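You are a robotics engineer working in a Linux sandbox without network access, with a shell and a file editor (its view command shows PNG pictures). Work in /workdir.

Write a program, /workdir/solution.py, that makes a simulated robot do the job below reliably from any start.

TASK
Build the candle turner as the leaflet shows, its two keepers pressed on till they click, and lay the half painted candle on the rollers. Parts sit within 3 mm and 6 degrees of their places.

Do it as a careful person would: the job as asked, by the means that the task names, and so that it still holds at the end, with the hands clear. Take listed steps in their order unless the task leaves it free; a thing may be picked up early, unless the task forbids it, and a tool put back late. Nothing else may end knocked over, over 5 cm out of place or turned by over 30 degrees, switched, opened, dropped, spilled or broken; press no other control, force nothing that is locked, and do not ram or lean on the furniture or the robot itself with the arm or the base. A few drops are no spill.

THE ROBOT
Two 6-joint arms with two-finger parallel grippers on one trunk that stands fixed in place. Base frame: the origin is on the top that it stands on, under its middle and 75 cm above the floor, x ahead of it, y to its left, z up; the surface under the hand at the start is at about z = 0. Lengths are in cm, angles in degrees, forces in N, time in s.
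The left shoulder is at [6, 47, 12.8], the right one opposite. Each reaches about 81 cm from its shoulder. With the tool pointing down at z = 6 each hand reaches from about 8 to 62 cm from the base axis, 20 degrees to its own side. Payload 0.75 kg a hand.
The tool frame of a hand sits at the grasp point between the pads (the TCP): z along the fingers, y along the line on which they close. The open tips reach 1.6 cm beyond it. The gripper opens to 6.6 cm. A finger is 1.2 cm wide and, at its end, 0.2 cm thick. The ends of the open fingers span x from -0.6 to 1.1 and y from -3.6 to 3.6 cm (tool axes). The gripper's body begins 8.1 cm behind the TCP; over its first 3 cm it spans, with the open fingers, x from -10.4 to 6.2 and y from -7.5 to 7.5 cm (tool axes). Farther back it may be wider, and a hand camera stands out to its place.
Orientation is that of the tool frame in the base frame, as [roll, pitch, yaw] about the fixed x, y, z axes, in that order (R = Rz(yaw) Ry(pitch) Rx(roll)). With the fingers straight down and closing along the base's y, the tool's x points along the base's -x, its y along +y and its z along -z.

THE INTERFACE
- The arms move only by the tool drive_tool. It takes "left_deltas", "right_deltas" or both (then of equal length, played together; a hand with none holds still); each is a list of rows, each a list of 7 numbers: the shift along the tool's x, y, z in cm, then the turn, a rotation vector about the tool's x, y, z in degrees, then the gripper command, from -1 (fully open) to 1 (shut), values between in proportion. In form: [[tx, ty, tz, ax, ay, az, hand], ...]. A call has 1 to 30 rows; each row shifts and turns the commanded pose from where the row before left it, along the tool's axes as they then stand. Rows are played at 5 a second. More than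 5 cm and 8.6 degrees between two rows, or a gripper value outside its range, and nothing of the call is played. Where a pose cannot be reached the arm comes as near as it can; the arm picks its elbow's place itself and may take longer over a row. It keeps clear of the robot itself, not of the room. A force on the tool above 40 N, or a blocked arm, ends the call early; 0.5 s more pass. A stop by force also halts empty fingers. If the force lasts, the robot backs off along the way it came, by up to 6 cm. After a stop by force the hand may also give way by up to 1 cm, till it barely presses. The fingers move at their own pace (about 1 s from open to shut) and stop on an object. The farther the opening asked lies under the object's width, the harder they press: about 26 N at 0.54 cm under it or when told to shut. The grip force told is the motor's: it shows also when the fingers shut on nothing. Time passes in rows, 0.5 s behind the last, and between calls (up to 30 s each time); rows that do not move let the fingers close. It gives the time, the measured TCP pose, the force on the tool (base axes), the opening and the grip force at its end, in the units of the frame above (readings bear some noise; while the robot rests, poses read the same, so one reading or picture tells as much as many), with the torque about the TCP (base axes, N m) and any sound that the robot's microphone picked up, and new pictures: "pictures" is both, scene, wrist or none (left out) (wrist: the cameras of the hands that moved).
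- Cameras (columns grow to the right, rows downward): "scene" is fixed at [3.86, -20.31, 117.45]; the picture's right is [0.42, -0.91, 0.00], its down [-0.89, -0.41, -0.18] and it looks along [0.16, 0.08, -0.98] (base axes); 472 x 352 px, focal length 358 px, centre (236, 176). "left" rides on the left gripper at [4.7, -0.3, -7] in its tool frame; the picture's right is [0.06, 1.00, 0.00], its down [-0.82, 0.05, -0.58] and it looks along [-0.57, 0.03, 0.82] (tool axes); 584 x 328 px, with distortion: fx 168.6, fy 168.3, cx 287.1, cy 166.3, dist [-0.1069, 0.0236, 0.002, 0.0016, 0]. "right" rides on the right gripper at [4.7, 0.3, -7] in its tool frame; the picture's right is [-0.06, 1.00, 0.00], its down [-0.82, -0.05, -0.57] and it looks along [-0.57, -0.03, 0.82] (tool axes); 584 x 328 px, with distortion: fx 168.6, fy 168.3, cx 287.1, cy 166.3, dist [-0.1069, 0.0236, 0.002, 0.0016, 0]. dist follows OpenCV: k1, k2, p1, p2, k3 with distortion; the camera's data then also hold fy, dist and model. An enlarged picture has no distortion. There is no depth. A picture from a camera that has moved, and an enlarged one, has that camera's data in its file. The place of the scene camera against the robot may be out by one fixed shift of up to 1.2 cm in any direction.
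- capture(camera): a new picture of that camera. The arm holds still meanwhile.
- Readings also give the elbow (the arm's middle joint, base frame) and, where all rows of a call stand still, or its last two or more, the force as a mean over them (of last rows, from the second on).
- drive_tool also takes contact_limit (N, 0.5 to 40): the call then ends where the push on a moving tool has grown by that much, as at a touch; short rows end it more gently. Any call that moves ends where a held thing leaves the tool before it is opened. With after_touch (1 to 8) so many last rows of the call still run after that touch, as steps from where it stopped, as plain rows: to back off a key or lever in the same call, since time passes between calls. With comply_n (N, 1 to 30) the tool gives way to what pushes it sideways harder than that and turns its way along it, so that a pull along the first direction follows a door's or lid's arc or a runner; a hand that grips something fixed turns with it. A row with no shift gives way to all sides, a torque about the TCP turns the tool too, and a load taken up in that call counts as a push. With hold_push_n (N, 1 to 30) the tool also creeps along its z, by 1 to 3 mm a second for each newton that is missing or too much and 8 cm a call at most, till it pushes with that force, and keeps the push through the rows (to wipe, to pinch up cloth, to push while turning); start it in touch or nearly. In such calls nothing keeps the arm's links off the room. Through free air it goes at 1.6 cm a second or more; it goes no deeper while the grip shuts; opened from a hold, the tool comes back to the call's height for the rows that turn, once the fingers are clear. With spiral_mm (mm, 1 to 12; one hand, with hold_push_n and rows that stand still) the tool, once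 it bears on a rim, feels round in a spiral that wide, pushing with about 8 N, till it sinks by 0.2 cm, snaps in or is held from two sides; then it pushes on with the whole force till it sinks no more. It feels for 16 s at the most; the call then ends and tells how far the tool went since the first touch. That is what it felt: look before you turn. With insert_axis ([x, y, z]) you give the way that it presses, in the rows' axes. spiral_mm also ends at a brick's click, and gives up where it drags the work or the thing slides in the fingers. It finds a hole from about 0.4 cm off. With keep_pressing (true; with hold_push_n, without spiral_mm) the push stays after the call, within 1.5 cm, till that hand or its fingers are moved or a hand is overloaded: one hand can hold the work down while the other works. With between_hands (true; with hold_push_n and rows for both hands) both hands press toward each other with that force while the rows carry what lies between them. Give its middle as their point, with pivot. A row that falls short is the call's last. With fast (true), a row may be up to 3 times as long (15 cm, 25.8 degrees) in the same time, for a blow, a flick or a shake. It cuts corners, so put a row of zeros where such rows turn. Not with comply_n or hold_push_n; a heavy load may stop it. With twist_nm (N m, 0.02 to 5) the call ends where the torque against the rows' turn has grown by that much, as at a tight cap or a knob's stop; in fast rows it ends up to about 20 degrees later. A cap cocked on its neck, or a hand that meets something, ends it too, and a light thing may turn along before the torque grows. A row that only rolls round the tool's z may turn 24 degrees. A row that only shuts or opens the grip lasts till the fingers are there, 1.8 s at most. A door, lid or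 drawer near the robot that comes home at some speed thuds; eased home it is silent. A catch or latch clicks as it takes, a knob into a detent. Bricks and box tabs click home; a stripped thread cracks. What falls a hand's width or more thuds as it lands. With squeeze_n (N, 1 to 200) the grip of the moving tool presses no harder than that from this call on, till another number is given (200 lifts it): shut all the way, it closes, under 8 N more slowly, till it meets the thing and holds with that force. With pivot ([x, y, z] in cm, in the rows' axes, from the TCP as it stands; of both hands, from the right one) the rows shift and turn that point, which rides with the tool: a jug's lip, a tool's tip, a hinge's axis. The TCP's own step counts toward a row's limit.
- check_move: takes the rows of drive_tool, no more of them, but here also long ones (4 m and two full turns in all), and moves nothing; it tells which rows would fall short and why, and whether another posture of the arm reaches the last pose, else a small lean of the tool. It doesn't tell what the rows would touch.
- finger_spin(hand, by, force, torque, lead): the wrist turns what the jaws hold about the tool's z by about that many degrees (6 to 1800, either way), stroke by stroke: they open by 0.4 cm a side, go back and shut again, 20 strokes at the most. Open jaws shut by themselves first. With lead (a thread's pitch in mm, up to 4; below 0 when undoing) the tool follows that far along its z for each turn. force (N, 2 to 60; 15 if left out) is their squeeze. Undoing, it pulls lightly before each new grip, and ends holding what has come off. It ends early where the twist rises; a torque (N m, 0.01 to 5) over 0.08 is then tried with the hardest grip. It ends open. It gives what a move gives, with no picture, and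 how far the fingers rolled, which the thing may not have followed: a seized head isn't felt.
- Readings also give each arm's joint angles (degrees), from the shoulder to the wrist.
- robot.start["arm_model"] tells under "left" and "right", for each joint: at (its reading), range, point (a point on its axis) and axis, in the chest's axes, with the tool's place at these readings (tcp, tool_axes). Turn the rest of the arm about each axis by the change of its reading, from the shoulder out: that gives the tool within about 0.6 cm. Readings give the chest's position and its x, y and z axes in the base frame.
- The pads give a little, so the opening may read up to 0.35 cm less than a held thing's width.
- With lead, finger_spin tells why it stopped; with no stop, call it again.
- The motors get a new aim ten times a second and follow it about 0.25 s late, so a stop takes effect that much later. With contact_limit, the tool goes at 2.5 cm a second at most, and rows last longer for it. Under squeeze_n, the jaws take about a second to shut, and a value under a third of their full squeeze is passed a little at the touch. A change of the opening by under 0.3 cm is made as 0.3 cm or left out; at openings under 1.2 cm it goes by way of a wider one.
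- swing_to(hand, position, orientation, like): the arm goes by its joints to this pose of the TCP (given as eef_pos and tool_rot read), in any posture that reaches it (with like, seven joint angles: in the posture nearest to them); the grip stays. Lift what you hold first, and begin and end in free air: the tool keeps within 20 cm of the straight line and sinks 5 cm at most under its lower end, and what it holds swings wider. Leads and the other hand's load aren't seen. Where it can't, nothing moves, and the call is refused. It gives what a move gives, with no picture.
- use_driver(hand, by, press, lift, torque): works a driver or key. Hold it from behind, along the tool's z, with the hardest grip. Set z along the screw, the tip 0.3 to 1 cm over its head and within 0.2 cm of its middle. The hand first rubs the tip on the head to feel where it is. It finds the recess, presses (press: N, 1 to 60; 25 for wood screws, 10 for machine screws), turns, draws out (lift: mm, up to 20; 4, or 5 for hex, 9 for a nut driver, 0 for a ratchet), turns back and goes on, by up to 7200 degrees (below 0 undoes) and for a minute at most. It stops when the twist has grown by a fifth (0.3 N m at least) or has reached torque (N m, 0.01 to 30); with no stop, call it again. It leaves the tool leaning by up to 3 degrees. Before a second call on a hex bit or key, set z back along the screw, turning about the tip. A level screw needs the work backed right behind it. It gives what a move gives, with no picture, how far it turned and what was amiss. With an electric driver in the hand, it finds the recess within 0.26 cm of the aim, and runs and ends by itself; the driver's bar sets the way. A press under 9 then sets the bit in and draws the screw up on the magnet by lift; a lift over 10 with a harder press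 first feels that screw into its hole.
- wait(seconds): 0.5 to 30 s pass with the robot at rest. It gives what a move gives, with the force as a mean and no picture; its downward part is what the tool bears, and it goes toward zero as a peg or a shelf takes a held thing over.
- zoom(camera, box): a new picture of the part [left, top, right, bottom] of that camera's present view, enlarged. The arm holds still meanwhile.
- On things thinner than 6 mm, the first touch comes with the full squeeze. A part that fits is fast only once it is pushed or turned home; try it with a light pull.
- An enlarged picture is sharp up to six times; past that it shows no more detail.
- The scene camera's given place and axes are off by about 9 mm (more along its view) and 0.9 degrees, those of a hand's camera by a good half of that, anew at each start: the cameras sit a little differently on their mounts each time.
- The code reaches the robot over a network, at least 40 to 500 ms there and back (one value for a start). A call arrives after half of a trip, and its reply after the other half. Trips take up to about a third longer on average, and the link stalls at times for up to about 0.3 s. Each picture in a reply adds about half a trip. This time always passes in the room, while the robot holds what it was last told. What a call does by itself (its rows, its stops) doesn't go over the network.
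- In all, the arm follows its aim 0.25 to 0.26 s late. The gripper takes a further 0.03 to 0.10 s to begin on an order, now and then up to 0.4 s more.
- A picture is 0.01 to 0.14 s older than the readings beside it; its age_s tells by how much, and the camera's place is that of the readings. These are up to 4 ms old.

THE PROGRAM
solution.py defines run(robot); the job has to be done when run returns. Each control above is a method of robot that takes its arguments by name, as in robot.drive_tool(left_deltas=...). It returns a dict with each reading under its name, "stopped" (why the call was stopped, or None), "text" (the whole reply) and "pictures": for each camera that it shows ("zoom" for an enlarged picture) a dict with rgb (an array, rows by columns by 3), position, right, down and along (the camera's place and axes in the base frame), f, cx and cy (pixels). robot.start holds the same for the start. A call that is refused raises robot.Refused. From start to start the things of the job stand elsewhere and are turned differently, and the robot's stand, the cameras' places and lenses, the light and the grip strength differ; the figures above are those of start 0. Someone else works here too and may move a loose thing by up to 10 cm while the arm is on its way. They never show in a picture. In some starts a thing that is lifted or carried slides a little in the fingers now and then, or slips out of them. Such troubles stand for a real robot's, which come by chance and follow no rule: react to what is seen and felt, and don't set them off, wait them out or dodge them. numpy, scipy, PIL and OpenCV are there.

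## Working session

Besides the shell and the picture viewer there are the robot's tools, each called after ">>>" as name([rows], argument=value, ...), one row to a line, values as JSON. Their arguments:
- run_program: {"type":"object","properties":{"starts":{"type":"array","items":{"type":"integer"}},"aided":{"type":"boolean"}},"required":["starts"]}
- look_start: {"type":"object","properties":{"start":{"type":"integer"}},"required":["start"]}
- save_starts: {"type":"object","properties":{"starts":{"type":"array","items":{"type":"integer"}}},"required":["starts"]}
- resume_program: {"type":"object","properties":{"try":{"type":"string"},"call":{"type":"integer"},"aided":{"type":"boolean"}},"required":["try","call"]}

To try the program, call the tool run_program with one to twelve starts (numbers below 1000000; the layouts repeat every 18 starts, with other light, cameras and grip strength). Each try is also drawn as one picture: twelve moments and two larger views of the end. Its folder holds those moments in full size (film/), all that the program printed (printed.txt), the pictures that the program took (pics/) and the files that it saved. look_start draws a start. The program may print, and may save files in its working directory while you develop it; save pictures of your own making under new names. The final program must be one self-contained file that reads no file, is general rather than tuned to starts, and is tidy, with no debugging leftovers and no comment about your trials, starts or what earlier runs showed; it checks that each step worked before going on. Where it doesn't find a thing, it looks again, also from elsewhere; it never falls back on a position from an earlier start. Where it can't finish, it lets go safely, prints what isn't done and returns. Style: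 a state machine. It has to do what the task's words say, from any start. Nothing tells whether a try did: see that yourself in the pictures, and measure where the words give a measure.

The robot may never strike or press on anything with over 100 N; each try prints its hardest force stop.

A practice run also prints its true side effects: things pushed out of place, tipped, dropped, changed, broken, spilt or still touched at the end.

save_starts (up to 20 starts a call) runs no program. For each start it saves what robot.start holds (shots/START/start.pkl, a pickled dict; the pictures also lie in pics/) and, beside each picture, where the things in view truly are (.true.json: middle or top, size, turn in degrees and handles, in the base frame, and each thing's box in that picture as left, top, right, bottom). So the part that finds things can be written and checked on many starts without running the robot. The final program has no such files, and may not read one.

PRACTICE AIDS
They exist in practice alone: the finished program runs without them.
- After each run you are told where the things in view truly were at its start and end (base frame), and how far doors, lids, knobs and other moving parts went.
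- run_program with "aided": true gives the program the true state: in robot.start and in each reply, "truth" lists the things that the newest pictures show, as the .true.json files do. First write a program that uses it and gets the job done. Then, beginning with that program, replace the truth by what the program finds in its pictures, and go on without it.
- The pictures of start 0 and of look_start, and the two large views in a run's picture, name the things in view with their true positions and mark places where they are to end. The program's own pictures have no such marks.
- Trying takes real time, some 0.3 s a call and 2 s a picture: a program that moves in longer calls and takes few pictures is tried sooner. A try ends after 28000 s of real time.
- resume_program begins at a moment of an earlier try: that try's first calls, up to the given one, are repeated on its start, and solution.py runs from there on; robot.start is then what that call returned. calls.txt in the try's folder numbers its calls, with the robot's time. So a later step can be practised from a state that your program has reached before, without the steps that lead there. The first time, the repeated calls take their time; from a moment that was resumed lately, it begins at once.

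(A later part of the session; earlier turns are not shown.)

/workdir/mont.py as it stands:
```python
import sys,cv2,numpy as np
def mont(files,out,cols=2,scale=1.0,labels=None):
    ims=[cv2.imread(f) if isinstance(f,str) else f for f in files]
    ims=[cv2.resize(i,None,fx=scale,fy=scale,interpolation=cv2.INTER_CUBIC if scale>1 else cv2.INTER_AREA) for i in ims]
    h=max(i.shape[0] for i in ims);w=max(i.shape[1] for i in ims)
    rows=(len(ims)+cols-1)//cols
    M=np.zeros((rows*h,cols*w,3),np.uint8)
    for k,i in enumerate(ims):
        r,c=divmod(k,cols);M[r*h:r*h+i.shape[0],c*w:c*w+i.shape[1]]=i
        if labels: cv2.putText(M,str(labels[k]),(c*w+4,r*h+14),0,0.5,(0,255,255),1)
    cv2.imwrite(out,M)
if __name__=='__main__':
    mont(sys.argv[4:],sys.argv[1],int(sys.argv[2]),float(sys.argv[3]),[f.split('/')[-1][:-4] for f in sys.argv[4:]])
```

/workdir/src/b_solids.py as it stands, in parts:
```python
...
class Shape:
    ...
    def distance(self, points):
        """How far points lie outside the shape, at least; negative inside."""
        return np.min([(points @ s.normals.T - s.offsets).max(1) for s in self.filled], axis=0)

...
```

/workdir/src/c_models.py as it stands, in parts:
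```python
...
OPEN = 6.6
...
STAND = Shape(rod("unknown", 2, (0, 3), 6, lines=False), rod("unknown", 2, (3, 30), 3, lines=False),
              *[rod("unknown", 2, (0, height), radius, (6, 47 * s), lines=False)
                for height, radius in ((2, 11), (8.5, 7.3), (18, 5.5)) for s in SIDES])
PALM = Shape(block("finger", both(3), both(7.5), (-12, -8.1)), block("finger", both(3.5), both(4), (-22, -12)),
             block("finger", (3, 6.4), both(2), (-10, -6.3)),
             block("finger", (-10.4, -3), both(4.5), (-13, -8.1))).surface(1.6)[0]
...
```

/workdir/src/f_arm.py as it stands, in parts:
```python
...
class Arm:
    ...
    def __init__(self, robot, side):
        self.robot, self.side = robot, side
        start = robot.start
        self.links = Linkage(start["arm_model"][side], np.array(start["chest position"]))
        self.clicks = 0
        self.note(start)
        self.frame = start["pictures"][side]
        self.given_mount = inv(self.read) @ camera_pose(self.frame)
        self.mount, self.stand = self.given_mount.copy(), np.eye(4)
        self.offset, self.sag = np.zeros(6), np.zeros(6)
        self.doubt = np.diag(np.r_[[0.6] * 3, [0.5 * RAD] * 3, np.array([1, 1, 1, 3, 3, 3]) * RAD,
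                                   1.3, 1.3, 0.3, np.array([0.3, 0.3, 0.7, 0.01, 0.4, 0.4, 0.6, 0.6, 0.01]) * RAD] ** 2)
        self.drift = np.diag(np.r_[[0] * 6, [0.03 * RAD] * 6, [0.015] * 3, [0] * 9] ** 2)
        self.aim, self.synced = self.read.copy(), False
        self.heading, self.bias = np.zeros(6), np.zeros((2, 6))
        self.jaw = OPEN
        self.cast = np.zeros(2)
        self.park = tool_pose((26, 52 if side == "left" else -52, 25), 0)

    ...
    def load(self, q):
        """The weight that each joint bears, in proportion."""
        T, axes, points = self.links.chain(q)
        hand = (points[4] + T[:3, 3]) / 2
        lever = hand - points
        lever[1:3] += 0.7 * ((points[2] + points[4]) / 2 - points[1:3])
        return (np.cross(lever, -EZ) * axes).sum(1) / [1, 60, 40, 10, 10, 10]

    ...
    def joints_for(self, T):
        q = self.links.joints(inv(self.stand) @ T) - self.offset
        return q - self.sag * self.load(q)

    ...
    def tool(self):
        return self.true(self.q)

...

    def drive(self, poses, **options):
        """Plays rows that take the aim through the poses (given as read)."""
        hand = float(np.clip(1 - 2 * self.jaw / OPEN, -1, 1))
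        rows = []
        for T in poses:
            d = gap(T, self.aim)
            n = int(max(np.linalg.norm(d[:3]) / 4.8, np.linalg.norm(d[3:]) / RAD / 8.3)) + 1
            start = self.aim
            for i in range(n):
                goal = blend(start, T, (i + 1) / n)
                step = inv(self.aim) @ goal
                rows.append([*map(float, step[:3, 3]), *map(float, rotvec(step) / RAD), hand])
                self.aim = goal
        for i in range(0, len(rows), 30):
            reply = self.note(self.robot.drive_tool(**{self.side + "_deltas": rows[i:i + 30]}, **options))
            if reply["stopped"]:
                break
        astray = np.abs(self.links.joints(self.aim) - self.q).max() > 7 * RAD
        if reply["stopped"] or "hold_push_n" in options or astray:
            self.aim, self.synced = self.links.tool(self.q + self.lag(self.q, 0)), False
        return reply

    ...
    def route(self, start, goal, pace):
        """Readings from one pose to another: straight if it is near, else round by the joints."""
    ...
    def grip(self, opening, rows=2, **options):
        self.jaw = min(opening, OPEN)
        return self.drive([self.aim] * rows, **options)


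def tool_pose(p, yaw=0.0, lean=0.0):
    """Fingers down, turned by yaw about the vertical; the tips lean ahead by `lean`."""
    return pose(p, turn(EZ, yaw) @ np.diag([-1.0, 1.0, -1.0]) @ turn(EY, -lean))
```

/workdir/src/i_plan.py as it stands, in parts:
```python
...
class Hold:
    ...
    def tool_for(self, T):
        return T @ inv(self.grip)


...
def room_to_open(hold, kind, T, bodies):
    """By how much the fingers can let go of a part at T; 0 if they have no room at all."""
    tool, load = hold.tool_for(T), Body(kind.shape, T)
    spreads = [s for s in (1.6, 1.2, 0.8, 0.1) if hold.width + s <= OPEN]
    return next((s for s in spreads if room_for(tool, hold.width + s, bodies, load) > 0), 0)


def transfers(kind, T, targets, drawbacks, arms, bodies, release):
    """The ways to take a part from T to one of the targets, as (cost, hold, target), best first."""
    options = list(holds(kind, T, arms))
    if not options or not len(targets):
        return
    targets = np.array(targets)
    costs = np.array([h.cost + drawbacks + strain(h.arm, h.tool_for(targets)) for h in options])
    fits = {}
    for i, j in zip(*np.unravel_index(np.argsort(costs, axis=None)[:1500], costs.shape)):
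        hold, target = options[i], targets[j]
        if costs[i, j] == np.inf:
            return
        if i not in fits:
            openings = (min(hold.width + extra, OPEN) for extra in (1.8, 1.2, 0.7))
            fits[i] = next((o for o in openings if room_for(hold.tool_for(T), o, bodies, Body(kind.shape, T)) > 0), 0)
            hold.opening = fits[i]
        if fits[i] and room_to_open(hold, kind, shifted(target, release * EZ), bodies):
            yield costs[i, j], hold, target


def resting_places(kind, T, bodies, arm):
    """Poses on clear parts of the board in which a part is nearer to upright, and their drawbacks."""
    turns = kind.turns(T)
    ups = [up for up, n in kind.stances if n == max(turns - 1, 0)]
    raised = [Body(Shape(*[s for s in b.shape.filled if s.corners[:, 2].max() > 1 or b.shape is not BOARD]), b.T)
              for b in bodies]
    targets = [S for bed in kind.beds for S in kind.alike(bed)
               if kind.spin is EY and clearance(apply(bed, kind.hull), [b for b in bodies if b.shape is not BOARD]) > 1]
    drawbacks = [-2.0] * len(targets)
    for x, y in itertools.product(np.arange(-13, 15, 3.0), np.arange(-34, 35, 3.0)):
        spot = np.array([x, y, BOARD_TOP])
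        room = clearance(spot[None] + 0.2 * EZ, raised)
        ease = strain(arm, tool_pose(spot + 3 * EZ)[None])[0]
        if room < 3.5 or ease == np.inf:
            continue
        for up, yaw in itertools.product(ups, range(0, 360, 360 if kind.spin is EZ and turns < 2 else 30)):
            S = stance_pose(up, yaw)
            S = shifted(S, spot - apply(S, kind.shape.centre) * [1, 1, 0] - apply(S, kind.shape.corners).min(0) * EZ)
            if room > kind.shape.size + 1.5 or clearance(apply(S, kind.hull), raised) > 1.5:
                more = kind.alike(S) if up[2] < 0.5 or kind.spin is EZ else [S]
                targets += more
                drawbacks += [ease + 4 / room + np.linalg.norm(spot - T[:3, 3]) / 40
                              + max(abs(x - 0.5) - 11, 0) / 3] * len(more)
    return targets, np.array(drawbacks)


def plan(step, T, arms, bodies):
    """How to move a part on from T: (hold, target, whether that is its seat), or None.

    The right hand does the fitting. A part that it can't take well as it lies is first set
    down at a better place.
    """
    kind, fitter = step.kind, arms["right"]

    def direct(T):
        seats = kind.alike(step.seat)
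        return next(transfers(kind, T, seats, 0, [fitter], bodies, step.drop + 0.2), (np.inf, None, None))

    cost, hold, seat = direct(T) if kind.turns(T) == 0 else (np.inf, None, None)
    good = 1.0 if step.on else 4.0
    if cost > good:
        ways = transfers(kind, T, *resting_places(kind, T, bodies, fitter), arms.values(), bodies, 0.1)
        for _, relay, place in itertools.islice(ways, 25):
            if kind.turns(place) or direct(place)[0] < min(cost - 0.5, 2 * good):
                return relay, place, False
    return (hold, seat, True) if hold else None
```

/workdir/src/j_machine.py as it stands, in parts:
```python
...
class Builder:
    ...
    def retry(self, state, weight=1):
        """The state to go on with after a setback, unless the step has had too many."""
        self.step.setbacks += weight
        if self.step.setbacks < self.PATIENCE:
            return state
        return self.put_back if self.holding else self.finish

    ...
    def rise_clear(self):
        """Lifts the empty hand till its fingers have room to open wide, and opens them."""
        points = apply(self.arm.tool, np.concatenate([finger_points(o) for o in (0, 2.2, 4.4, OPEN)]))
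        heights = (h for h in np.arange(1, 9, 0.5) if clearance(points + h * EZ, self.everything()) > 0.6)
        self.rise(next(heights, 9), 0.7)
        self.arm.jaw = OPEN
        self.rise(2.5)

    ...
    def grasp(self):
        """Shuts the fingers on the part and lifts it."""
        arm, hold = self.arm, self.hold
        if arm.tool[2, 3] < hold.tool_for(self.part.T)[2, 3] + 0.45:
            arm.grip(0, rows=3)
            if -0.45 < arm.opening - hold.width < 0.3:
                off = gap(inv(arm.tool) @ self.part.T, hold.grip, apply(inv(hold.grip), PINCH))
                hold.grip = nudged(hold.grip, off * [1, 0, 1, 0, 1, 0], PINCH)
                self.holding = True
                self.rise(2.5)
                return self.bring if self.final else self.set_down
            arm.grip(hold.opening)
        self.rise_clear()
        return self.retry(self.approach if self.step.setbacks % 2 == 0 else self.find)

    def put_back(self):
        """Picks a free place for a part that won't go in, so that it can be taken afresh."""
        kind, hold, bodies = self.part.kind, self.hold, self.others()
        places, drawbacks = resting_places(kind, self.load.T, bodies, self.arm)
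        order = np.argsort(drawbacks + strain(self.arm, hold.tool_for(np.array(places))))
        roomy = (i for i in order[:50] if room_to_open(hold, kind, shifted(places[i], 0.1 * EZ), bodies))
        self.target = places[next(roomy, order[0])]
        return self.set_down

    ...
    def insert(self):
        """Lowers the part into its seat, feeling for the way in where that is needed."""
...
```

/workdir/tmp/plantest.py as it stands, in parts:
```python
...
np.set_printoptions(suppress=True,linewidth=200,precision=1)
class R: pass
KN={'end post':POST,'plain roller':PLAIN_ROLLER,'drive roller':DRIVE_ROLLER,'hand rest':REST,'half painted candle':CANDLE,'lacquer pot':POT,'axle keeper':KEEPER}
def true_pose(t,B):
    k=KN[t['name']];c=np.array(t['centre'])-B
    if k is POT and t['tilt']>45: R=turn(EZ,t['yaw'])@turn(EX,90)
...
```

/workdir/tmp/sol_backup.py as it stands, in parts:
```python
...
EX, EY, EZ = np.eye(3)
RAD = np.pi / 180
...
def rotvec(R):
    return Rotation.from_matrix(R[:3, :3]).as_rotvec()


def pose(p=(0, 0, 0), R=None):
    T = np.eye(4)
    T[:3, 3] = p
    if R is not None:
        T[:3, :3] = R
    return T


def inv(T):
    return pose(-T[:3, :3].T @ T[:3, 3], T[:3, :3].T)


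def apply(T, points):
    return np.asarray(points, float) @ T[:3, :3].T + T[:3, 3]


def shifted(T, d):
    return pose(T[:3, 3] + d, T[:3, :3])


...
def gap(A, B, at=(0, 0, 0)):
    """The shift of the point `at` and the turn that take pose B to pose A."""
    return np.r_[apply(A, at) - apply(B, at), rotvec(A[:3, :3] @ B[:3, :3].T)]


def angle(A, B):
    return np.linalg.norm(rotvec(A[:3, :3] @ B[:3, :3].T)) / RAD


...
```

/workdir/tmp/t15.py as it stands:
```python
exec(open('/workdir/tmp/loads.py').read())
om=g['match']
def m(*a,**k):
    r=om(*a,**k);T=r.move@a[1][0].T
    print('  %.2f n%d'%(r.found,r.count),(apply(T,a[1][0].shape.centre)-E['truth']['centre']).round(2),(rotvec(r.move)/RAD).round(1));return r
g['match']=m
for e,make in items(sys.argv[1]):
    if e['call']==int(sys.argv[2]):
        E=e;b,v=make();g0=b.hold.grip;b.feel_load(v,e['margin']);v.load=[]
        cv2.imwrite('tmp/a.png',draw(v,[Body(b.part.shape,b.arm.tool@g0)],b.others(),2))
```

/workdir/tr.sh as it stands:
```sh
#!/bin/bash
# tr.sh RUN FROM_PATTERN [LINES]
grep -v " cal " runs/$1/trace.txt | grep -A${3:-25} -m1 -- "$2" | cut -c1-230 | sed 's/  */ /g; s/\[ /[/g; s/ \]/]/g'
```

```bash
cd /workdir && grep cost runs/020_start42/trace.txt | sed -n '1p;8p;13p' | cut -c1-500; grep cost runs/020_start42/trace.txt | sed 's/  */ /g; s/\[ /[/g; s/ \]/]/g' | awk '{l=$0; sub(/ [0-9.]+s .*/,"",l); print l, ($0 ~ /every row/ ? "OK" : ($0 ~ /body/ ? "body" : "other"))}' | cut -d' ' -f5- | paste - - | head -60
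```

```text
 14    6 18 cost 4.4 [-0.79 -0.03 -0.61] [ 0.61  0.02 -0.79] 4.9 6.0s every row is in reach
 14    6 18 cost 0.2 [ 0.  0. -1.] [ 1.    0.04 -0.  ] 1.9 0.3s right hand would fall short: row 17, 18 (row 17: the arm would meet the robot's body; short by 2.2 cm and 0.0 degrees; no clear posture reaches the last pose from here; it does with the tool turned by [-30.0, -1.0, 0.0] degrees about the base axes)
 14    6 18 cost 1.8 [ 0.61  0.02 -0.79] [0.79 0.03 0.61] -0.4 0.3s right hand would fall short: row 17, 18 (row 17: the arm would meet the robot's body; short by 3.2 cm and 0.0 degrees; no clear posture reaches the last pose from here)
cost 4.4 [-0.79 -0.03 -0.61] [0.61 0.02 -0.79] 4.9 OK	cost 3.2 [-0.71 -0.03 -0.71] [0.71 0.03 -0.71] 5.2 body
cost 2.2 [-0.61 -0.02 -0.79] [0.79 0.03 -0.61] 4.6 body	cost 1.3 [-0.5 -0.02 -0.87] [0.87 0.03 -0.5] 3.6 body
cost 0.8 [-0.38 -0.01 -0.92] [0.92 0.04 -0.38] 3.2 body	cost 0.5 [-0.26 -0.01 -0.97] [0.97 0.04 -0.26] 2.8 body
cost 0.3 [-0.13 -0.01 -0.99] [0.99 0.04 -0.13] 2.5 body	cost 0.2 [0. 0. -1.] [1. 0.04 -0.] 1.9 body
cost 0.3 [0.13 0.01 -0.99] [0.99 0.04 0.13] 1.1 body	cost 0.5 [0.26 0.01 -0.97] [0.97 0.04 0.26] 0.8 body
cost 0.8 [0.38 0.01 -0.92] [0.92 0.04 0.38] 0.7 body	cost 1.3 [0.5 0.02 -0.87] [0.87 0.03 0.5] 0.0 body
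cost 1.8 [0.61 0.02 -0.79] [0.79 0.03 0.61] -0.4 body	cost 2.4 [0.71 0.03 -0.71] [0.71 0.03 0.71] -0.6 body
cost 3.2 [0.79 0.03 -0.61] [0.61 0.02 0.79] -0.7 body	cost 4.0 [0.79 0.03 -0.61] [-0.61 -0.02 -0.79] -0.8 body
cost 2.7 [0.71 0.03 -0.71] [-0.71 -0.03 -0.71] -0.7 body	cost 2.0 [0.61 0.02 -0.79] [-0.79 -0.03 -0.61] -0.3 body
cost 1.5 [0.5 0.02 -0.87] [-0.87 -0.03 -0.5] 0.2 body	cost 0.9 [0.38 0.01 -0.92] [-0.92 -0.04 -0.38] 0.7 body
cost 0.5 [0.26 0.01 -0.97] [-0.97 -0.04 -0.26] 0.8 body	cost 0.2 [0.13 0.01 -0.99] [-0.99 -0.04 -0.13] 1.2 body
cost 0.1 [0. 0. -1.] [-1. -0.04 0.] 2.0 body	cost 0.1 [-0.13 -0.01 -0.99] [-0.99 -0.04 0.13] 2.6 body
cost 0.3 [-0.26 -0.01 -0.97] [-0.97 -0.04 0.26] 2.8 body	cost 0.6 [-0.38 -0.01 -0.92] [-0.92 -0.04 0.38] 3.2 body
cost 1.0 [-0.5 -0.02 -0.87] [-0.87 -0.03 0.5] 4.0 body	cost 1.6 [-0.61 -0.02 -0.79] [-0.79 -0.03 0.61] 5.1 body
cost 2.3 [-0.71 -0.03 -0.71] [-0.71 -0.03 0.71] 5.3 OK	cost 3.1 [-0.79 -0.03 -0.61] [-0.61 -0.02 0.79] 5.0 OK
cost 3.5 [-0.78 -0.2 -0.59] [0.62 -0.17 -0.77] 6.4 OK	cost 2.7 [-0.7 -0.22 -0.68] [0.72 -0.14 -0.68] 6.3 OK
cost 2.0 [-0.6 -0.24 -0.77] [0.8 -0.11 -0.59] 6.6 OK	cost 1.5 [-0.49 -0.25 -0.84] [0.87 -0.08 -0.48] 5.7 OK
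cost 1.0 [-0.37 -0.26 -0.89] [0.93 -0.05 -0.37] 4.9 OK	cost 0.7 [-0.24 -0.26 -0.93] [0.97 -0.01 -0.25] 4.4 OK
cost 0.5 [-0.12 -0.26 -0.96] [0.99 0.02 -0.13] 4.1 body	cost 0.4 [0.01 -0.26 -0.97] [1. 0.06 -0.] 3.9 body
cost 0.4 [0.14 -0.25 -0.96] [0.99 0.09 0.13] 3.5 body	cost 0.6 [0.27 -0.23 -0.93] [0.96 0.12 0.25] 3.0 body
cost 0.9 [0.4 -0.22 -0.89] [0.92 0.15 0.37] 2.4 body	cost 1.3 [0.51 -0.2 -0.84] [0.86 0.18 0.48] 1.6 body
cost 1.8 [0.62 -0.17 -0.77] [0.78 0.2 0.59] 1.3 body	cost 2.5 [0.72 -0.14 -0.68] [0.7 0.22 0.68] 0.7 body
cost 3.3 [0.8 -0.11 -0.59] [0.6 0.24 0.77] 0.2 body	cost 3.5 [0.8 -0.11 -0.59] [-0.6 -0.24 -0.77] 0.7 body
cost 2.7 [0.72 -0.14 -0.68] [-0.7 -0.22 -0.68] 0.7 body	cost 2.0 [0.62 -0.17 -0.77] [-0.78 -0.2 -0.59] 1.4 body
cost 1.4 [0.51 -0.2 -0.84] [-0.86 -0.18 -0.48] 1.7 body	cost 0.9 [0.4 -0.22 -0.89] [-0.92 -0.15 -0.37] 2.4 body
cost 0.6 [0.27 -0.23 -0.93] [-0.96 -0.12 -0.25] 3.1 body	cost 0.4 [0.14 -0.25 -0.96] [-0.99 -0.09 -0.13] 3.6 body
cost 0.3 [0.01 -0.26 -0.97] [-1. -0.06 0.] 3.9 body	cost 0.4 [-0.12 -0.26 -0.96] [-0.99 -0.02 0.13] 4.1 body
cost 0.5 [-0.24 -0.26 -0.93] [-0.97 0.01 0.25] 4.5 OK	cost 0.8 [-0.37 -0.26 -0.89] [-0.93 0.05 0.37] 5.0 OK
cost 1.2 [-0.49 -0.25 -0.84] [-0.87 0.08 0.48] 5.9 OK	cost 1.8 [-0.6 -0.24 -0.77] [-0.8 0.11 0.59] 6.7 OK
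cost 2.5 [-0.7 -0.22 -0.68] [-0.72 0.14 0.68] 6.1 OK	cost 3.2 [-0.78 -0.2 -0.59] [-0.62 0.17 0.77] 6.2 OK
cost 3.0 [0.6 0.22 -0.77] [-0.8 0.14 -0.59] -2.1 body	cost 2.5 [0.49 0.24 -0.84] [-0.87 0.11 -0.48] -1.9 body
cost 2.1 [0.38 0.25 -0.89] [-0.93 0.08 -0.37] -1.9 body	cost 1.6 [0.25 0.26 -0.93] [-0.97 0.04 -0.25] -2.0 body
cost 1.2 [0.12 0.26 -0.96] [-0.99 0.01 -0.13] -1.5 body	cost 0.8 [-0.01 0.26 -0.97] [-1. -0.02 0.] -0.4 body
cost 0.7 [-0.14 0.25 -0.96] [-0.99 -0.06 0.13] 0.7 body	cost 0.6 [-0.26 0.24 -0.93] [-0.96 -0.09 0.25] 0.7 body
cost 0.8 [-0.39 0.23 -0.89] [-0.92 -0.12 0.37] 1.6 body	cost 1.2 [-0.5 0.21 -0.84] [-0.86 -0.15 0.48] 2.8 body
cost 1.8 [-0.61 0.19 -0.77] [-0.79 -0.18 0.59] 3.9 body	cost 2.4 [-0.71 0.17 -0.68] [-0.7 -0.2 0.68] 3.7 body
cost 3.2 [-0.8 0.14 -0.59] [-0.6 -0.22 0.77] 3.9 body	cost 2.9 [-0.39 0.23 -0.89] [0.92 0.12 -0.37] 0.2 body
cost 1.5 [-0.26 0.24 -0.93] [0.96 0.09 -0.25] 0.0 body	cost 1.0 [-0.14 0.25 -0.96] [0.99 0.06 -0.13] 0.4 body
cost 1.1 [-0.01 0.26 -0.97] [1. 0.02 -0.] -0.7 body	cost 1.3 [0.12 0.26 -0.96] [0.99 -0.01 0.13] -1.6 body
cost 1.6 [0.25 0.26 -0.93] [0.97 -0.04 0.25] -2.0 body	cost 1.9 [0.38 0.25 -0.89] [0.93 -0.08 0.37] -1.9 body
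cost 2.2 [0.49 0.24 -0.84] [0.87 -0.11 0.48] -1.9 body	cost 2.6 [0.6 0.22 -0.77] [0.8 -0.14 0.59] -2.0 body
cost 3.0 [0.7 0.2 -0.68] [0.71 -0.17 0.68] -2.2 body	cost 3.6 [0.79 0.18 -0.59] [0.61 -0.19 0.77] -2.2 body
cost 6.1 [-0.01 -0.79 -0.61] [-0.07 0.61 -0.79] 8.3 OK	cost 5.1 [-0.01 -0.71 -0.71] [-0.07 0.7 -0.71] 6.9 OK
cost 4.2 [-0.02 -0.61 -0.79] [-0.07 0.79 -0.61] 5.9 OK	cost 3.4 [-0.03 -0.5 -0.86] [-0.06 0.86 -0.5] 4.6 OK
cost 2.6 [-0.04 -0.38 -0.92] [-0.06 0.92 -0.38] 3.0 OK	cost 1.9 [-0.05 -0.26 -0.96] [-0.05 0.96 -0.26] 1.4 OK
cost 1.4 [-0.05 -0.13 -0.99] [-0.05 0.99 -0.13] 0.1 OK	cost 1.3 [-0.06 -0. -1.] [-0.04 1. 0.] -0.9 OK
cost 1.5 [-0.06 0.13 -0.99] [-0.03 0.99 0.13] -2.0 body	cost 2.0 [-0.07 0.26 -0.96] [-0.02 0.97 0.26] -2.7 body
cost 2.6 [-0.07 0.38 -0.92] [-0.01 0.92 0.38] -3.0 body	cost 3.5 [-0.07 0.5 -0.86] [-0. 0.87 0.5] -3.5 body
cost 4.5 [-0.07 0.61 -0.79] [0.01 0.79 0.61] -4.0 body	cost 4.5 [-0.07 0.61 -0.79] [-0.01 -0.79 -0.61] -2.1 body
cost 3.4 [-0.07 0.5 -0.86] [0. -0.87 -0.5] -1.3 body	cost 2.5 [-0.07 0.38 -0.92] [0.01 -0.92 -0.38] 0.0 body
cost 1.7 [-0.07 0.26 -0.96] [0.02 -0.97 -0.26] 0.8 body	cost 1.2 [-0.06 0.13 -0.99] [0.03 -0.99 -0.13] 1.7 body
cost 1.0 [-0.06 -0. -1.] [0.04 -1. -0.] 2.6 OK	cost 1.1 [-0.05 -0.13 -0.99] [0.05 -0.99 0.13] 3.5 OK
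cost 1.3 [-0.05 -0.26 -0.96] [0.05 -0.96 0.26] 4.7 OK	cost 1.6 [-0.04 -0.38 -0.92] [0.06 -0.92 0.38] 5.8 OK
cost 2.0 [-0.03 -0.5 -0.86] [0.06 -0.86 0.5] 7.0 OK	cost 2.6 [-0.02 -0.61 -0.79] [0.07 -0.79 0.61] 7.8 OK
cost 3.3 [-0.01 -0.71 -0.71] [0.07 -0.7 0.71] 7.5 OK	cost 4.1 [-0.01 -0.79 -0.61] [0.07 -0.61 0.79] 7.5 OK
```

```bash
cd /workdir && cat > tmp/ed.py <<'E'
class Ed:
    def __init__(s,p): s.p='/workdir/'+p;s.s=open(s.p).read()
    def __enter__(s): return s
    def __exit__(s,t,*a):
        if t is None: open(s.p,'w').write(s.s)
    def __call__(s,a,b):
        assert s.s.count(a)==1,(s.s.count(a),a)
        s.s=s.s.replace(a,b)
    def span(s,a,z,b):
        i=s.s.index(a);j=s.s.index(z,i);s.s=s.s[:i]+b+s.s[j:]
E
python3 - <<'E'
import sys;sys.path.insert(0,'tmp');from ed import Ed
with Ed('src/f_arm.py') as r:
    r("        self.jaw = OPEN\n        self.cast","        self.jaw, self.barred = OPEN, []\n        self.cast")
    r('''    def drive(self, poses, **options):''','''    def reaches(self, T):
        """Whether the tool can get down to a pose. Near the robot's own body that has to be asked."""
        room = STAND.distance(apply(inv(self.stand) @ T, PALM)).min()
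        if room < 3.5 or any(angle(T, B) < 12 and np.linalg.norm(gap(T, B)[:3]) < 2 for B in self.barred):
            return False
        if room > 9:
            return True
        above = shifted(T, 12 * EZ)
        path = self.route(self.tool, above, 10)[-20:] + self.route(above, T, 8)
        path += [self.joints_for(shifted(T, 0.7 * d)) for d in (EX, EY, -EX, -EY, -EZ)]
        poses = [self.aim] + [self.links.tool(q) for q in path]
        rows = [row(A, B, -1.0) for A, B in zip(poses, poses[1:])]
        try:
            return "fall short" not in self.robot.check_move(**{self.side + "_deltas": rows})["text"]
        except self.robot.Refused:
            return False

    def drive(self, poses, **options):''')
    r('''                step = inv(self.aim) @ goal
                rows.append([*map(float, step[:3, 3]), *map(float, rotvec(step) / RAD), hand])
''','''                rows.append(row(self.aim, goal, hand))
''')
    r('''def tool_pose(p''','''def row(start, goal, hand):
    step = inv(start) @ goal
    return [*map(float, step[:3, 3]), *map(float, rotvec(step) / RAD), hand]


def tool_pose(p''')
with Ed('src/i_plan.py') as r:
    r('''            hold.opening = fits[i]
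        if fits[i] and room_to_open(hold, kind, shifted(target, release * EZ), bodies):
''','''            hold.opening = fits[i]
            fits[i] = fits[i] and hold.arm.reaches(hold.tool_for(T))
        if (fits[i] and room_to_open(hold, kind, shifted(target, release * EZ), bodies)
                and hold.arm.reaches(hold.tool_for(target))):
''')
    r('''def resting_places(kind, T, bodies, arm):
    """Poses on clear parts of the board in which a part is nearer to upright, and their drawbacks."""
    turns = kind.turns(T)
    ups = [up for up, n in kind.stances if n == max(turns - 1, 0)]
''','''def resting_places(kind, T, turns, bodies, arm):
    """Poses on clear parts of the board that are so many quarter turns from upright, and their drawbacks."""
    ups = [up for up, n in kind.stances if n == turns]
''')
    r("360 if kind.spin is EZ and turns < 2 else 30","360 if kind.spin is EZ and turns != 1 else 30")
    r("if room < 3.5 or ease == np.inf:","if room < 3.5 or ease == np.inf or np.linalg.norm(spot - arm.shoulder) < 25:")
    r.span("    cost, hold, seat = direct(T)","    return (hold, seat, True)",'''    def relays(T, turns):
        return transfers(kind, T, *resting_places(kind, T, turns, bodies, fitter), arms.values(), bodies, 0.1)

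    turns = kind.turns(T)
    cost, hold, seat = (np.inf, None, None) if turns else direct(T)
    good = 1.0 if step.on else 4.0
    if cost > good:
        for _, relay, place in itertools.islice(relays(T, max(turns - 1, 0)), 25):
            if turns > 1 or direct(place)[0] < min(cost - 0.5, 2 * good):
                return relay, place, False
    if turns:
        for _, relay, place in itertools.islice(relays(T, turns), 10):
            if next(relays(place, turns - 1), None):
                return relay, place, False
''')
with Ed('src/j_machine.py') as r:
    r("resting_places(kind, self.load.T, bodies, self.arm)","resting_places(kind, self.load.T, 0, bodies, self.arm)")
    r('''            arm.grip(hold.opening)
        self.rise_clear()
        return self.retry(self.approach if self.step.setbacks % 2 == 0 else self.find)
''','''            arm.grip(hold.opening)
        arm.barred.append(hold.tool_for(self.part.T))
        self.rise_clear()
        return self.retry(self.find)
''')
with Ed('tmp/plantest.py') as r:
    r("class R: pass","class R:\n    Refused=KeyError\n    def check_move(s,**k):\n        print('    ask');return {'text':''}")
E
python3 tmp/plantest.py 1 6 12 | grep -A3 -E "pot|ask|NO" | uniq -c | grep -v candle; ./tr.sh 019_start52 "== bring left post" 75
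```

```text
      1     ask
      1   lacquer pot   right [-18.6 -15.    1.6] tilt-45 yaw-179 m27 open 4.8 -> [  8.  -28.    0.9] tilt 45 yaw -30 m29 0.5s
      1   lacquer pot   right [  8.  -28.    0.9] tilt  0 yaw  15 m50 open 4.8 -> seat tilt  0 yaw  15 m49 0.3s
      1 start 6 [ 33.  -16.5   0. ] 9
      1   right post    right [  5.  -17.5   0.9] tilt  0 yaw  -0 m47 open 3.2 -> seat tilt  0 yaw  -0 m49 0.0s
      1 --
      1     ask
      1   hand rest     right [-21.5   3.7   0.5] tilt  4 yaw  43 m45 open 4.0 -> seat tilt -3 yaw  90 m51 0.0s
      1     ask
      1   lacquer pot   right [-21.7 -18.6   1.6] tilt 47 yaw-166 m24 open 4.8 -> [  8.  -31.    0.9] tilt-45 yaw -45 m29 0.6s
      1   lacquer pot   right [  8.  -31.    0.9] tilt  0 yaw  -0 m45 open 4.8 -> seat tilt  0 yaw  15 m44 0.2s
      1     ask
      1 start 12 [ 38.  -11.5   0. ] 9
      1   right post    right [  5.  -17.5   0.9] tilt  0 yaw  -0 m52 open 3.2 -> seat tilt  0 yaw  -0 m49 0.0s
      1 --
      1     ask
      1   hand rest     right [-20.8   0.9   0. ] tilt  0 yaw  96 m44 open 4.0 -> seat tilt  0 yaw  90 m41 0.0s
      4     ask
      1   lacquer pot   right [-18.7 -25.4   1.6] tilt 15 yaw  -5 m29 open 4.8 -> [ -8.4 -33.1   2.5] tilt  0 yaw  30 m35 2.7s
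      5     ask
      1   lacquer pot   right [ -8.4 -33.1   2.5] tilt 40 yaw  30 m19 open 4.8 -> [-10.  -34.    0.9] tilt-52 yaw -45 m37 0.6s
      4     ask
      1   lacquer pot   right [-10.  -34.    0.9] tilt  0 yaw  -0 m36 open 4.8 -> seat tilt  0 yaw  15 m49 0.3s
 77 128 == bring left post 
 78 134 move r [0.5 8.5 10.9] [-0.03 0.05 0.02] [-0. -0. 0.3] w1.33 [-8. -11. -1.]
 79 136 move r [0.5 8.6 9.2] [-0.03 0.05 -0.01] [-0.2 0.2 0.2] w1.33 [0. 1. 3.]
 80 136 load 0.50 [0. 0.04 0.] [0. -0. -0.] vs target [-1.3 0.02 3.16] [-0.2 0.2 0.1] ERR [0.13 0.05 0.02] z[0.1 -0.] tilt 1
 80 136 base 0.95 [0. -0. -0.] [0. 0. 0.1]
 81 138 move r [2. 8.6 8.4] [0.16 0.1 0.19] [0.4 -0.3 0.] w1.33 [-10. -12. -2.]
 82 138 load 0.47 [0. 0. 0.] [0. -0. -0.] vs target [0.23 0.07 2.37] [0.4 -0.4 0.] ERR [0.11 0.06 0.01] z[0. -0.] tilt 1
 82 138 base 0.94 [0. -0. -0.] [0. 0. 0.1]
 83 140 move r [1.8 8.4 7.4] [-0.01 -0.1 -0.32] [-0.1 0.1 -0.3] w1.30 [-4. -3. 1.]
 84 141 move r [1.8 8.4 7.5] [-0.08 -0.04 -0.12] [-0.1 0.3 -0.] w1.30 [-4. -7. -3.]
 85 142 move r [1.8 8.5 7.6] [-0.08 0.01 0.03] [-0. 0.2 -0.] w1.30 [8. 12. -0.]
 86 143 move r [1.9 8.4 7.6] [0.08 -0.06 0.05] [-0.1 -0.2 -0.] w1.30 [8. 11. 1.]
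 87 144 move r [1.8 8.5 7.4] [0. 0.02 -0.11] [0.1 -0.1 -0.1] w1.30 [4. 6. 3.]
 87 144 == insert left post 
 88 145 move r [1.8 8.5 7.1] [-0.03 0.02 0.35] [0.1 -0. -0.1] w1.30 [-5. -7. 4.]
 89 145 load 0.51 [0. -0. 0.] [0. -0. 0.] vs target [-0. -0.01 1.12] [0.1 0. -0.2] ERR [0.1 -0.02 -0.03] z[0. -0.1] tilt 1
 89 145 miss 0.02 1.12 0.2 fit 0.47 ERR [0.09 -0.02 -0.03] z[0. -0.1] tilt 1
 90 147 move r [1.8 8.4 7.9] [-0.03 0.02 -0.08] [0.2 -0.1 -0.1] w1.30 [4. 5. -5.]
 90 147 == bring left post tries 1
 91 149 move r [0.6 8.5 10.8] [0.08 0.03 -0.11] [-0. 0.2 0.2] w1.30 [12. 16. -0.]
 92 150 move r [0.4 8.4 9.] [-0.11 -0.07 -0.19] [-0. -0. -0.2] w1.30 [3. 4. 2.]
 93 150 load 0.58 [-0.1 0. 0.08] [0. -2.4 0.2] vs target [-1.17 -0.12 2.92] [-0. -2.4 -0.4] ERR [0.18 -0.01 -0.04] z[-0.2 0.] tilt 1
 93 150 base 0.95 [-0. -0. -0.] [0. 0. 0.1]
 94 152 move r [1.7 8.5 8.4] [-0.13 0. 0.12] [-0.1 0.1 0.1] w1.30 [-10. -13. -2.]
 95 152 load 0.54 [0. -0. 0.] [0. -0. 0.] vs target [-0.13 -0.03 2.35] [-0.1 0.2 0.] ERR [0.16 -0.03 -0.1] z[0. -0.1] tilt 2
 95 152 base 0.92 [0. 0. -0.] [-0. 0. 0.1]
 96 155 move r [1.9 8.2 7.7] [0.09 -0.26 -0.14] [-0.7 0.3 -0.3] w1.30 [-3. -5. 1.]
 97 156 move r [1.8 8.4 7.6] [0.02 -0.06 -0.13] [-0.1 -0.1 -0.] w1.30 [11. 15. -0.]
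 98 157 move r [1.9 8.6 8.1] [0.13 0.1 0.45] [0.3 -0.3 0.] w1.30 [-4. -6. -4.]
 99 158 move r [1.7 8.5 7.6] [-0.07 0.04 -0.01] [0.1 0. 0.] w1.30 [3. 4. 4.]
100 159 move r [1.7 8.5 7.5] [-0.11 0.05 -0.07] [0.1 0.1 0.1] w1.30 [-4. -3. 0.]
100 159 == insert left post tries 1
101 161 move r [1.7 8.6 7.] [-0.04 0.1 0.22] [0.3 -0.2 -0.1] w1.30 [4. 6. 7.]
102 162 move r [1.9 8.5 6.9] [0.12 0.06 0.45] [0.6 -0.3 -0.] w1.30 [4. 5. 8.]
103 162 load 0.58 [-0.08 -0.01 0.02] [-0.2 3.7 0.1] vs target [0.02 0.05 0.8] [0.7 3.4 -0.2] ERR [0.32 0.01 -0.15] z[-0.1 -0.3] tilt 5
103 162 miss 0.22 0.79 3.4 fit 0.38 ERR [0.31 0.01 -0.16] z[-0.1 -0.3] tilt 5
104 164 move r [1.8 8.3 8.] [-0.12 -0.13 -0.08] [-0.2 0.1 0.1] w1.30 [2. 2. -6.]
104 164 == bring left post tries 2
105 166 move r [0.3 8.5 10.9] [-0.01 -0.02 -0.1] [-0.1 0.2 0.2] w1.30 [11. 16. 0.]
106 167 move r [0.4 8.4 9.4] [0.08 -0.04 0.15] [0.1 -0.2 -0.3] w1.30 [2. 1. 4.]
107 167 load 0.62 [0.01 -0. -0.05] [0. -0.1 0.] vs target [-1.21 -0.06 3.37] [0.1 -0.3 -0.4] ERR [0.26 0.06 -0.09] z[-0.1 -0.2] tilt 2
107 167 base 0.93 [-0. -0.02 -0.01] [0. -0. 0.]
108 169 move r [1.6 8.6 8.3] [-0.08 0.15 0.06] [0.1 0. -0.2] w1.30 [-8. -11. -1.]
109 169 load 0.57 [0. 0. 0.] [0. 0. 0.] vs target [-0.07 0.13 2.25] [0.2 0. -0.2] ERR [0.25 0.01 -0.11] z[-0.1 -0.3] tilt 2
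109 169 base 0.88 [-0. -0.04 -0.] [0. 0. 0.]
110 171 move r [1.7 8.5 7.9] [0.08 0.11 0.08] [0.1 -0.1 0.3] w1.30 [0. 2. 3.]
111 172 move r [1.7 8.5 7.8] [0.09 0.06 0.13] [0.1 -0.2 0.] w1.30 [8. 10. -1.]
112 173 move r [1.6 8.5 7.6] [-0.02 0.03 -0.04] [0.1 0. -0.1] w1.30 [5. 7. 0.]
112 173 == insert left post tries 2
113 175 move r [1.5 8.5 7.] [-0.15 0.03 0.22] [0.1 0.1 0.1] w1.30 [1. 2. 7.]
114 176 move r [1.6 8.5 6.9] [-0.03 0.03 0.52] [0.4 -0.1 0.2] w1.30 [3. 6. 8.]
115 176 load 0.64 [0.12 0. -0.17] [-0.3 3.4 -0.] vs target [-0.32 0.02 0.98] [0.7 3.3 0.2] ERR [0.08 0.06 0.03] z[0.1 -0.1] tilt 5
115 176 miss 0.12 0.97 3.4 fit 0.36 ERR [0.07 0.04 0.02] z[0.1 -0.1] tilt 5
116 179 move r [1.6 8.3 7.9] [-0. -0.12 -0.03] [-0. -0. -0.1] w1.30 [1. 2. -5.]
116 179 == bring left post tries 3
117 180 move r [0.2 8.6 10.7] [-0.18 0.11 -0.17] [-0.2 0.3 0.4] w1.30 [9. 16. 1.]
118 181 move r [0.3 8.4 9.] [-0.09 -0.09 -0.14] [-0.1 -0.1 0.2] w1.30 [1. 2. 3.]
119 181 load 0.63 [-0.01 0.01 0.07] [-0. 1.1 0.1] vs target [-1.42 -0.16 3.] [-0. 1.1 0.2] ERR [0.14 0.01 -0.06] z[0. -0.2] tilt 2
119 181 base 0.92 [-0. -0.04 -0.] [0. -0. 0.]
120 183 move r [1.6 8.5 8.3] [-0.02 0.1 0.08] [-0.1 0.1 -0.] w1.30 [-7. -12. -0.]
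121 183 load 0.64 [0. -0. 0.] [-0. -0. -0.] vs target [-0.01 0.04 2.29] [-0.1 0.1 -0.1] ERR [0.2 0. -0.06] z[-0. -0.1] tilt 1
121 183 base 0.98 [-0.01 -0.05 -0.] [0. 0. 0.]
122 186 move r [1.7 8.5 7.7] [0.03 0.04 -0.08] [0.1 -0.1 -0.2] w1.30 [3. 4. 2.]
122 186 == insert left post tries 3
123 187 move r [1.7 8.5 7.1] [0.07 0.05 0.33] [0.3 -0.3 -0.3] w1.30 [-1. -1. 5.]
124 187 load 0.61 [-0. -0. -0.] [0. -0. 0.] vs target [0.1 0.02 1.07] [0.3 -0.2 -0.3] ERR [0.19 0.05 -0.09] z[-0.1 -0.1] tilt 1
124 187 miss 0.09 1.07 0.5 fit 0.37 ERR [0.18 0.05 -0.09] z[-0.1 -0.1] tilt 1
125 189 move r [1.7 8.3 8.] [-0.03 -0.13 -0.01] [-0.3 0.1 -0.] w1.30 [2. 2. -5.]
125 189 == put_back left post tries 4
125 189 == set_down left post tries 4
126 193 move r [11.2 -1.2 10.8] [0.04 -0.24 -0.13] [0.2 0.1 -0.1] w1.30 [12. 10. 0.]
127 194 move r [11. -0.9 8.2] [-0.12 0.03 0.29] [0.1 0.1 -0.1] w1.30 [0. 1. 2.]
128 194 load 0.61 [0.14 -0.01 -0.14] [0.2 0.5 -0.4] vs target [-0.26 -0.12 2.91] [-0.4 0.4 0.2] ERR [-0.04 0. 0.08] z[0.1 0.] tilt 1
129 197 move r [11.4 -0.7 5.8] [0.1 0.19 -0.08] [0.2 -0.2 0.2] w1.30 [1. 1. 4.]
130 198 move r [11.4 -0.7 5.3] [0.09 0.12 0.15] [0.2 -0.3 0.3] w1.30 [6. 5. 9.]
131 200 grip w3.01 0.1
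```

```bash
cd /workdir && ./tr.sh 019_start52 "== approach left post" 48 | grep -E "refine|plan|load|grip"; d=runs/019_start52; python3 mont.py tmp/a.png 2 0.8 $d/ov080_load.jpg $d/ov093_load.jpg $d/ov082_load.jpg $d/ov089_load.jpg; python3 tmp/t15.py 019_start52 80;  cp tmp/a.png tmp/b.png; python3 mont.py tmp/a.png 2 0.8 $d/ov080_load.jpg $d/ov093_load.jpg $d/ov082_load.jpg $d/ov089_load.jpg
```

```text
 56 88 refine 0.85 [-0.01 -0.01 -0.] [-0. 0.2 -0.2] [5.04 17.52 0.9] r[0. -0. 0.] ERR [0.03 0.01 -0.05] z[-0. 0.] tilt 0
 58 90 refine 0.76 [0.01 0.01 0.01] [-0. -0.1 -0.1] [5.06 17.52 0.9] r[0. -0. -0.] ERR [0.04 0.02 -0.05] z[-0. 0.] tilt 0
 60 93 grip w1.30 32.6
 64 100 load 0.67 [-0. 0.01 -0.] [0. 0. -0.] vs target [0.08 -0.27 2.7] [-0.3 -0.1 0.2] ERR [0.07 -0.06 0.05] z[-0. 0.] tilt 1
 67 105 grip w2.98 0.1
 69 109 plan right [-12.97 7.98 0.9] r[-0. 0. -60.] tilt 8 w1.4 open 3.2 seat
 72 120 refine 0.91 [-0.08 -0.04 0.] [-0.1 0. -0.1] [-13.05 7.93 0.9] r[-0. -0. -60.] ERR [-0.05 0.04 -0.05] z[-0. 0.] tilt 0
 74 123 refine 0.80 [-0.02 0.01 -0.] [-0.4 -0.2 0.1] [-13.06 7.91 0.9] r[-0. -0. -60.] ERR [-0.07 0.05 -0.05] z[-0. 0.] tilt 0
 76 126 grip w1.33 33.5
 80 136 load 0.50 [0. 0.04 0.] [0. -0. -0.] vs target [-1.3 0.02 3.16] [-0.2 0.2 0.1] ERR [0.13 0.05 0.02] z[0.1 -0.] tilt 1
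 82 138 load 0.47 [0. 0. 0.] [0. -0. -0.] vs target [0.23 0.07 2.37] [0.4 -0.4 0.] ERR [0.11 0.06 0.01] z[0. -0.] tilt 1
  0.50 n260 [0.13 0.05 0.02] [-0. -0.  0.]
  0.53 n256 [ 0.21  0.04 -0.04] [-0.2 -2.3 -0.1]
  0.53 n255 [ 0.25  0.01 -0.07] [-0.9 -2.6 -0.1]
  0.42 n268 [-0.07  0.02  0.09] [-0.5 -3.3  0.2]
  0.49 n265 [0.14 0.02 0.12] [-0.8  5.5  0.1]
  0.32 n268 [-0.57  0.02  0.34] [-0.8 -5.3  0.1]
  0.39 n274 [-0.18  0.01  0.39] [-1.3 11.9 -0.4]
  0.34 n210 [-0.23  0.    0.03] [ -0.4 -19.5   2.1]
  0.32 n240 [0.01 0.   0.42] [-2.  20.8 -1.4]
  0.47 n259 [0.41 0.01 0.21] [-0.9  1.6  0.3]
  0.29 n271 [-0.52  0.    0.18] [-1.2 -2.5  0.3]
  0.52 n249 [ 0.28  0.01 -0.09] [-0.8 -2.8  0. ]
```

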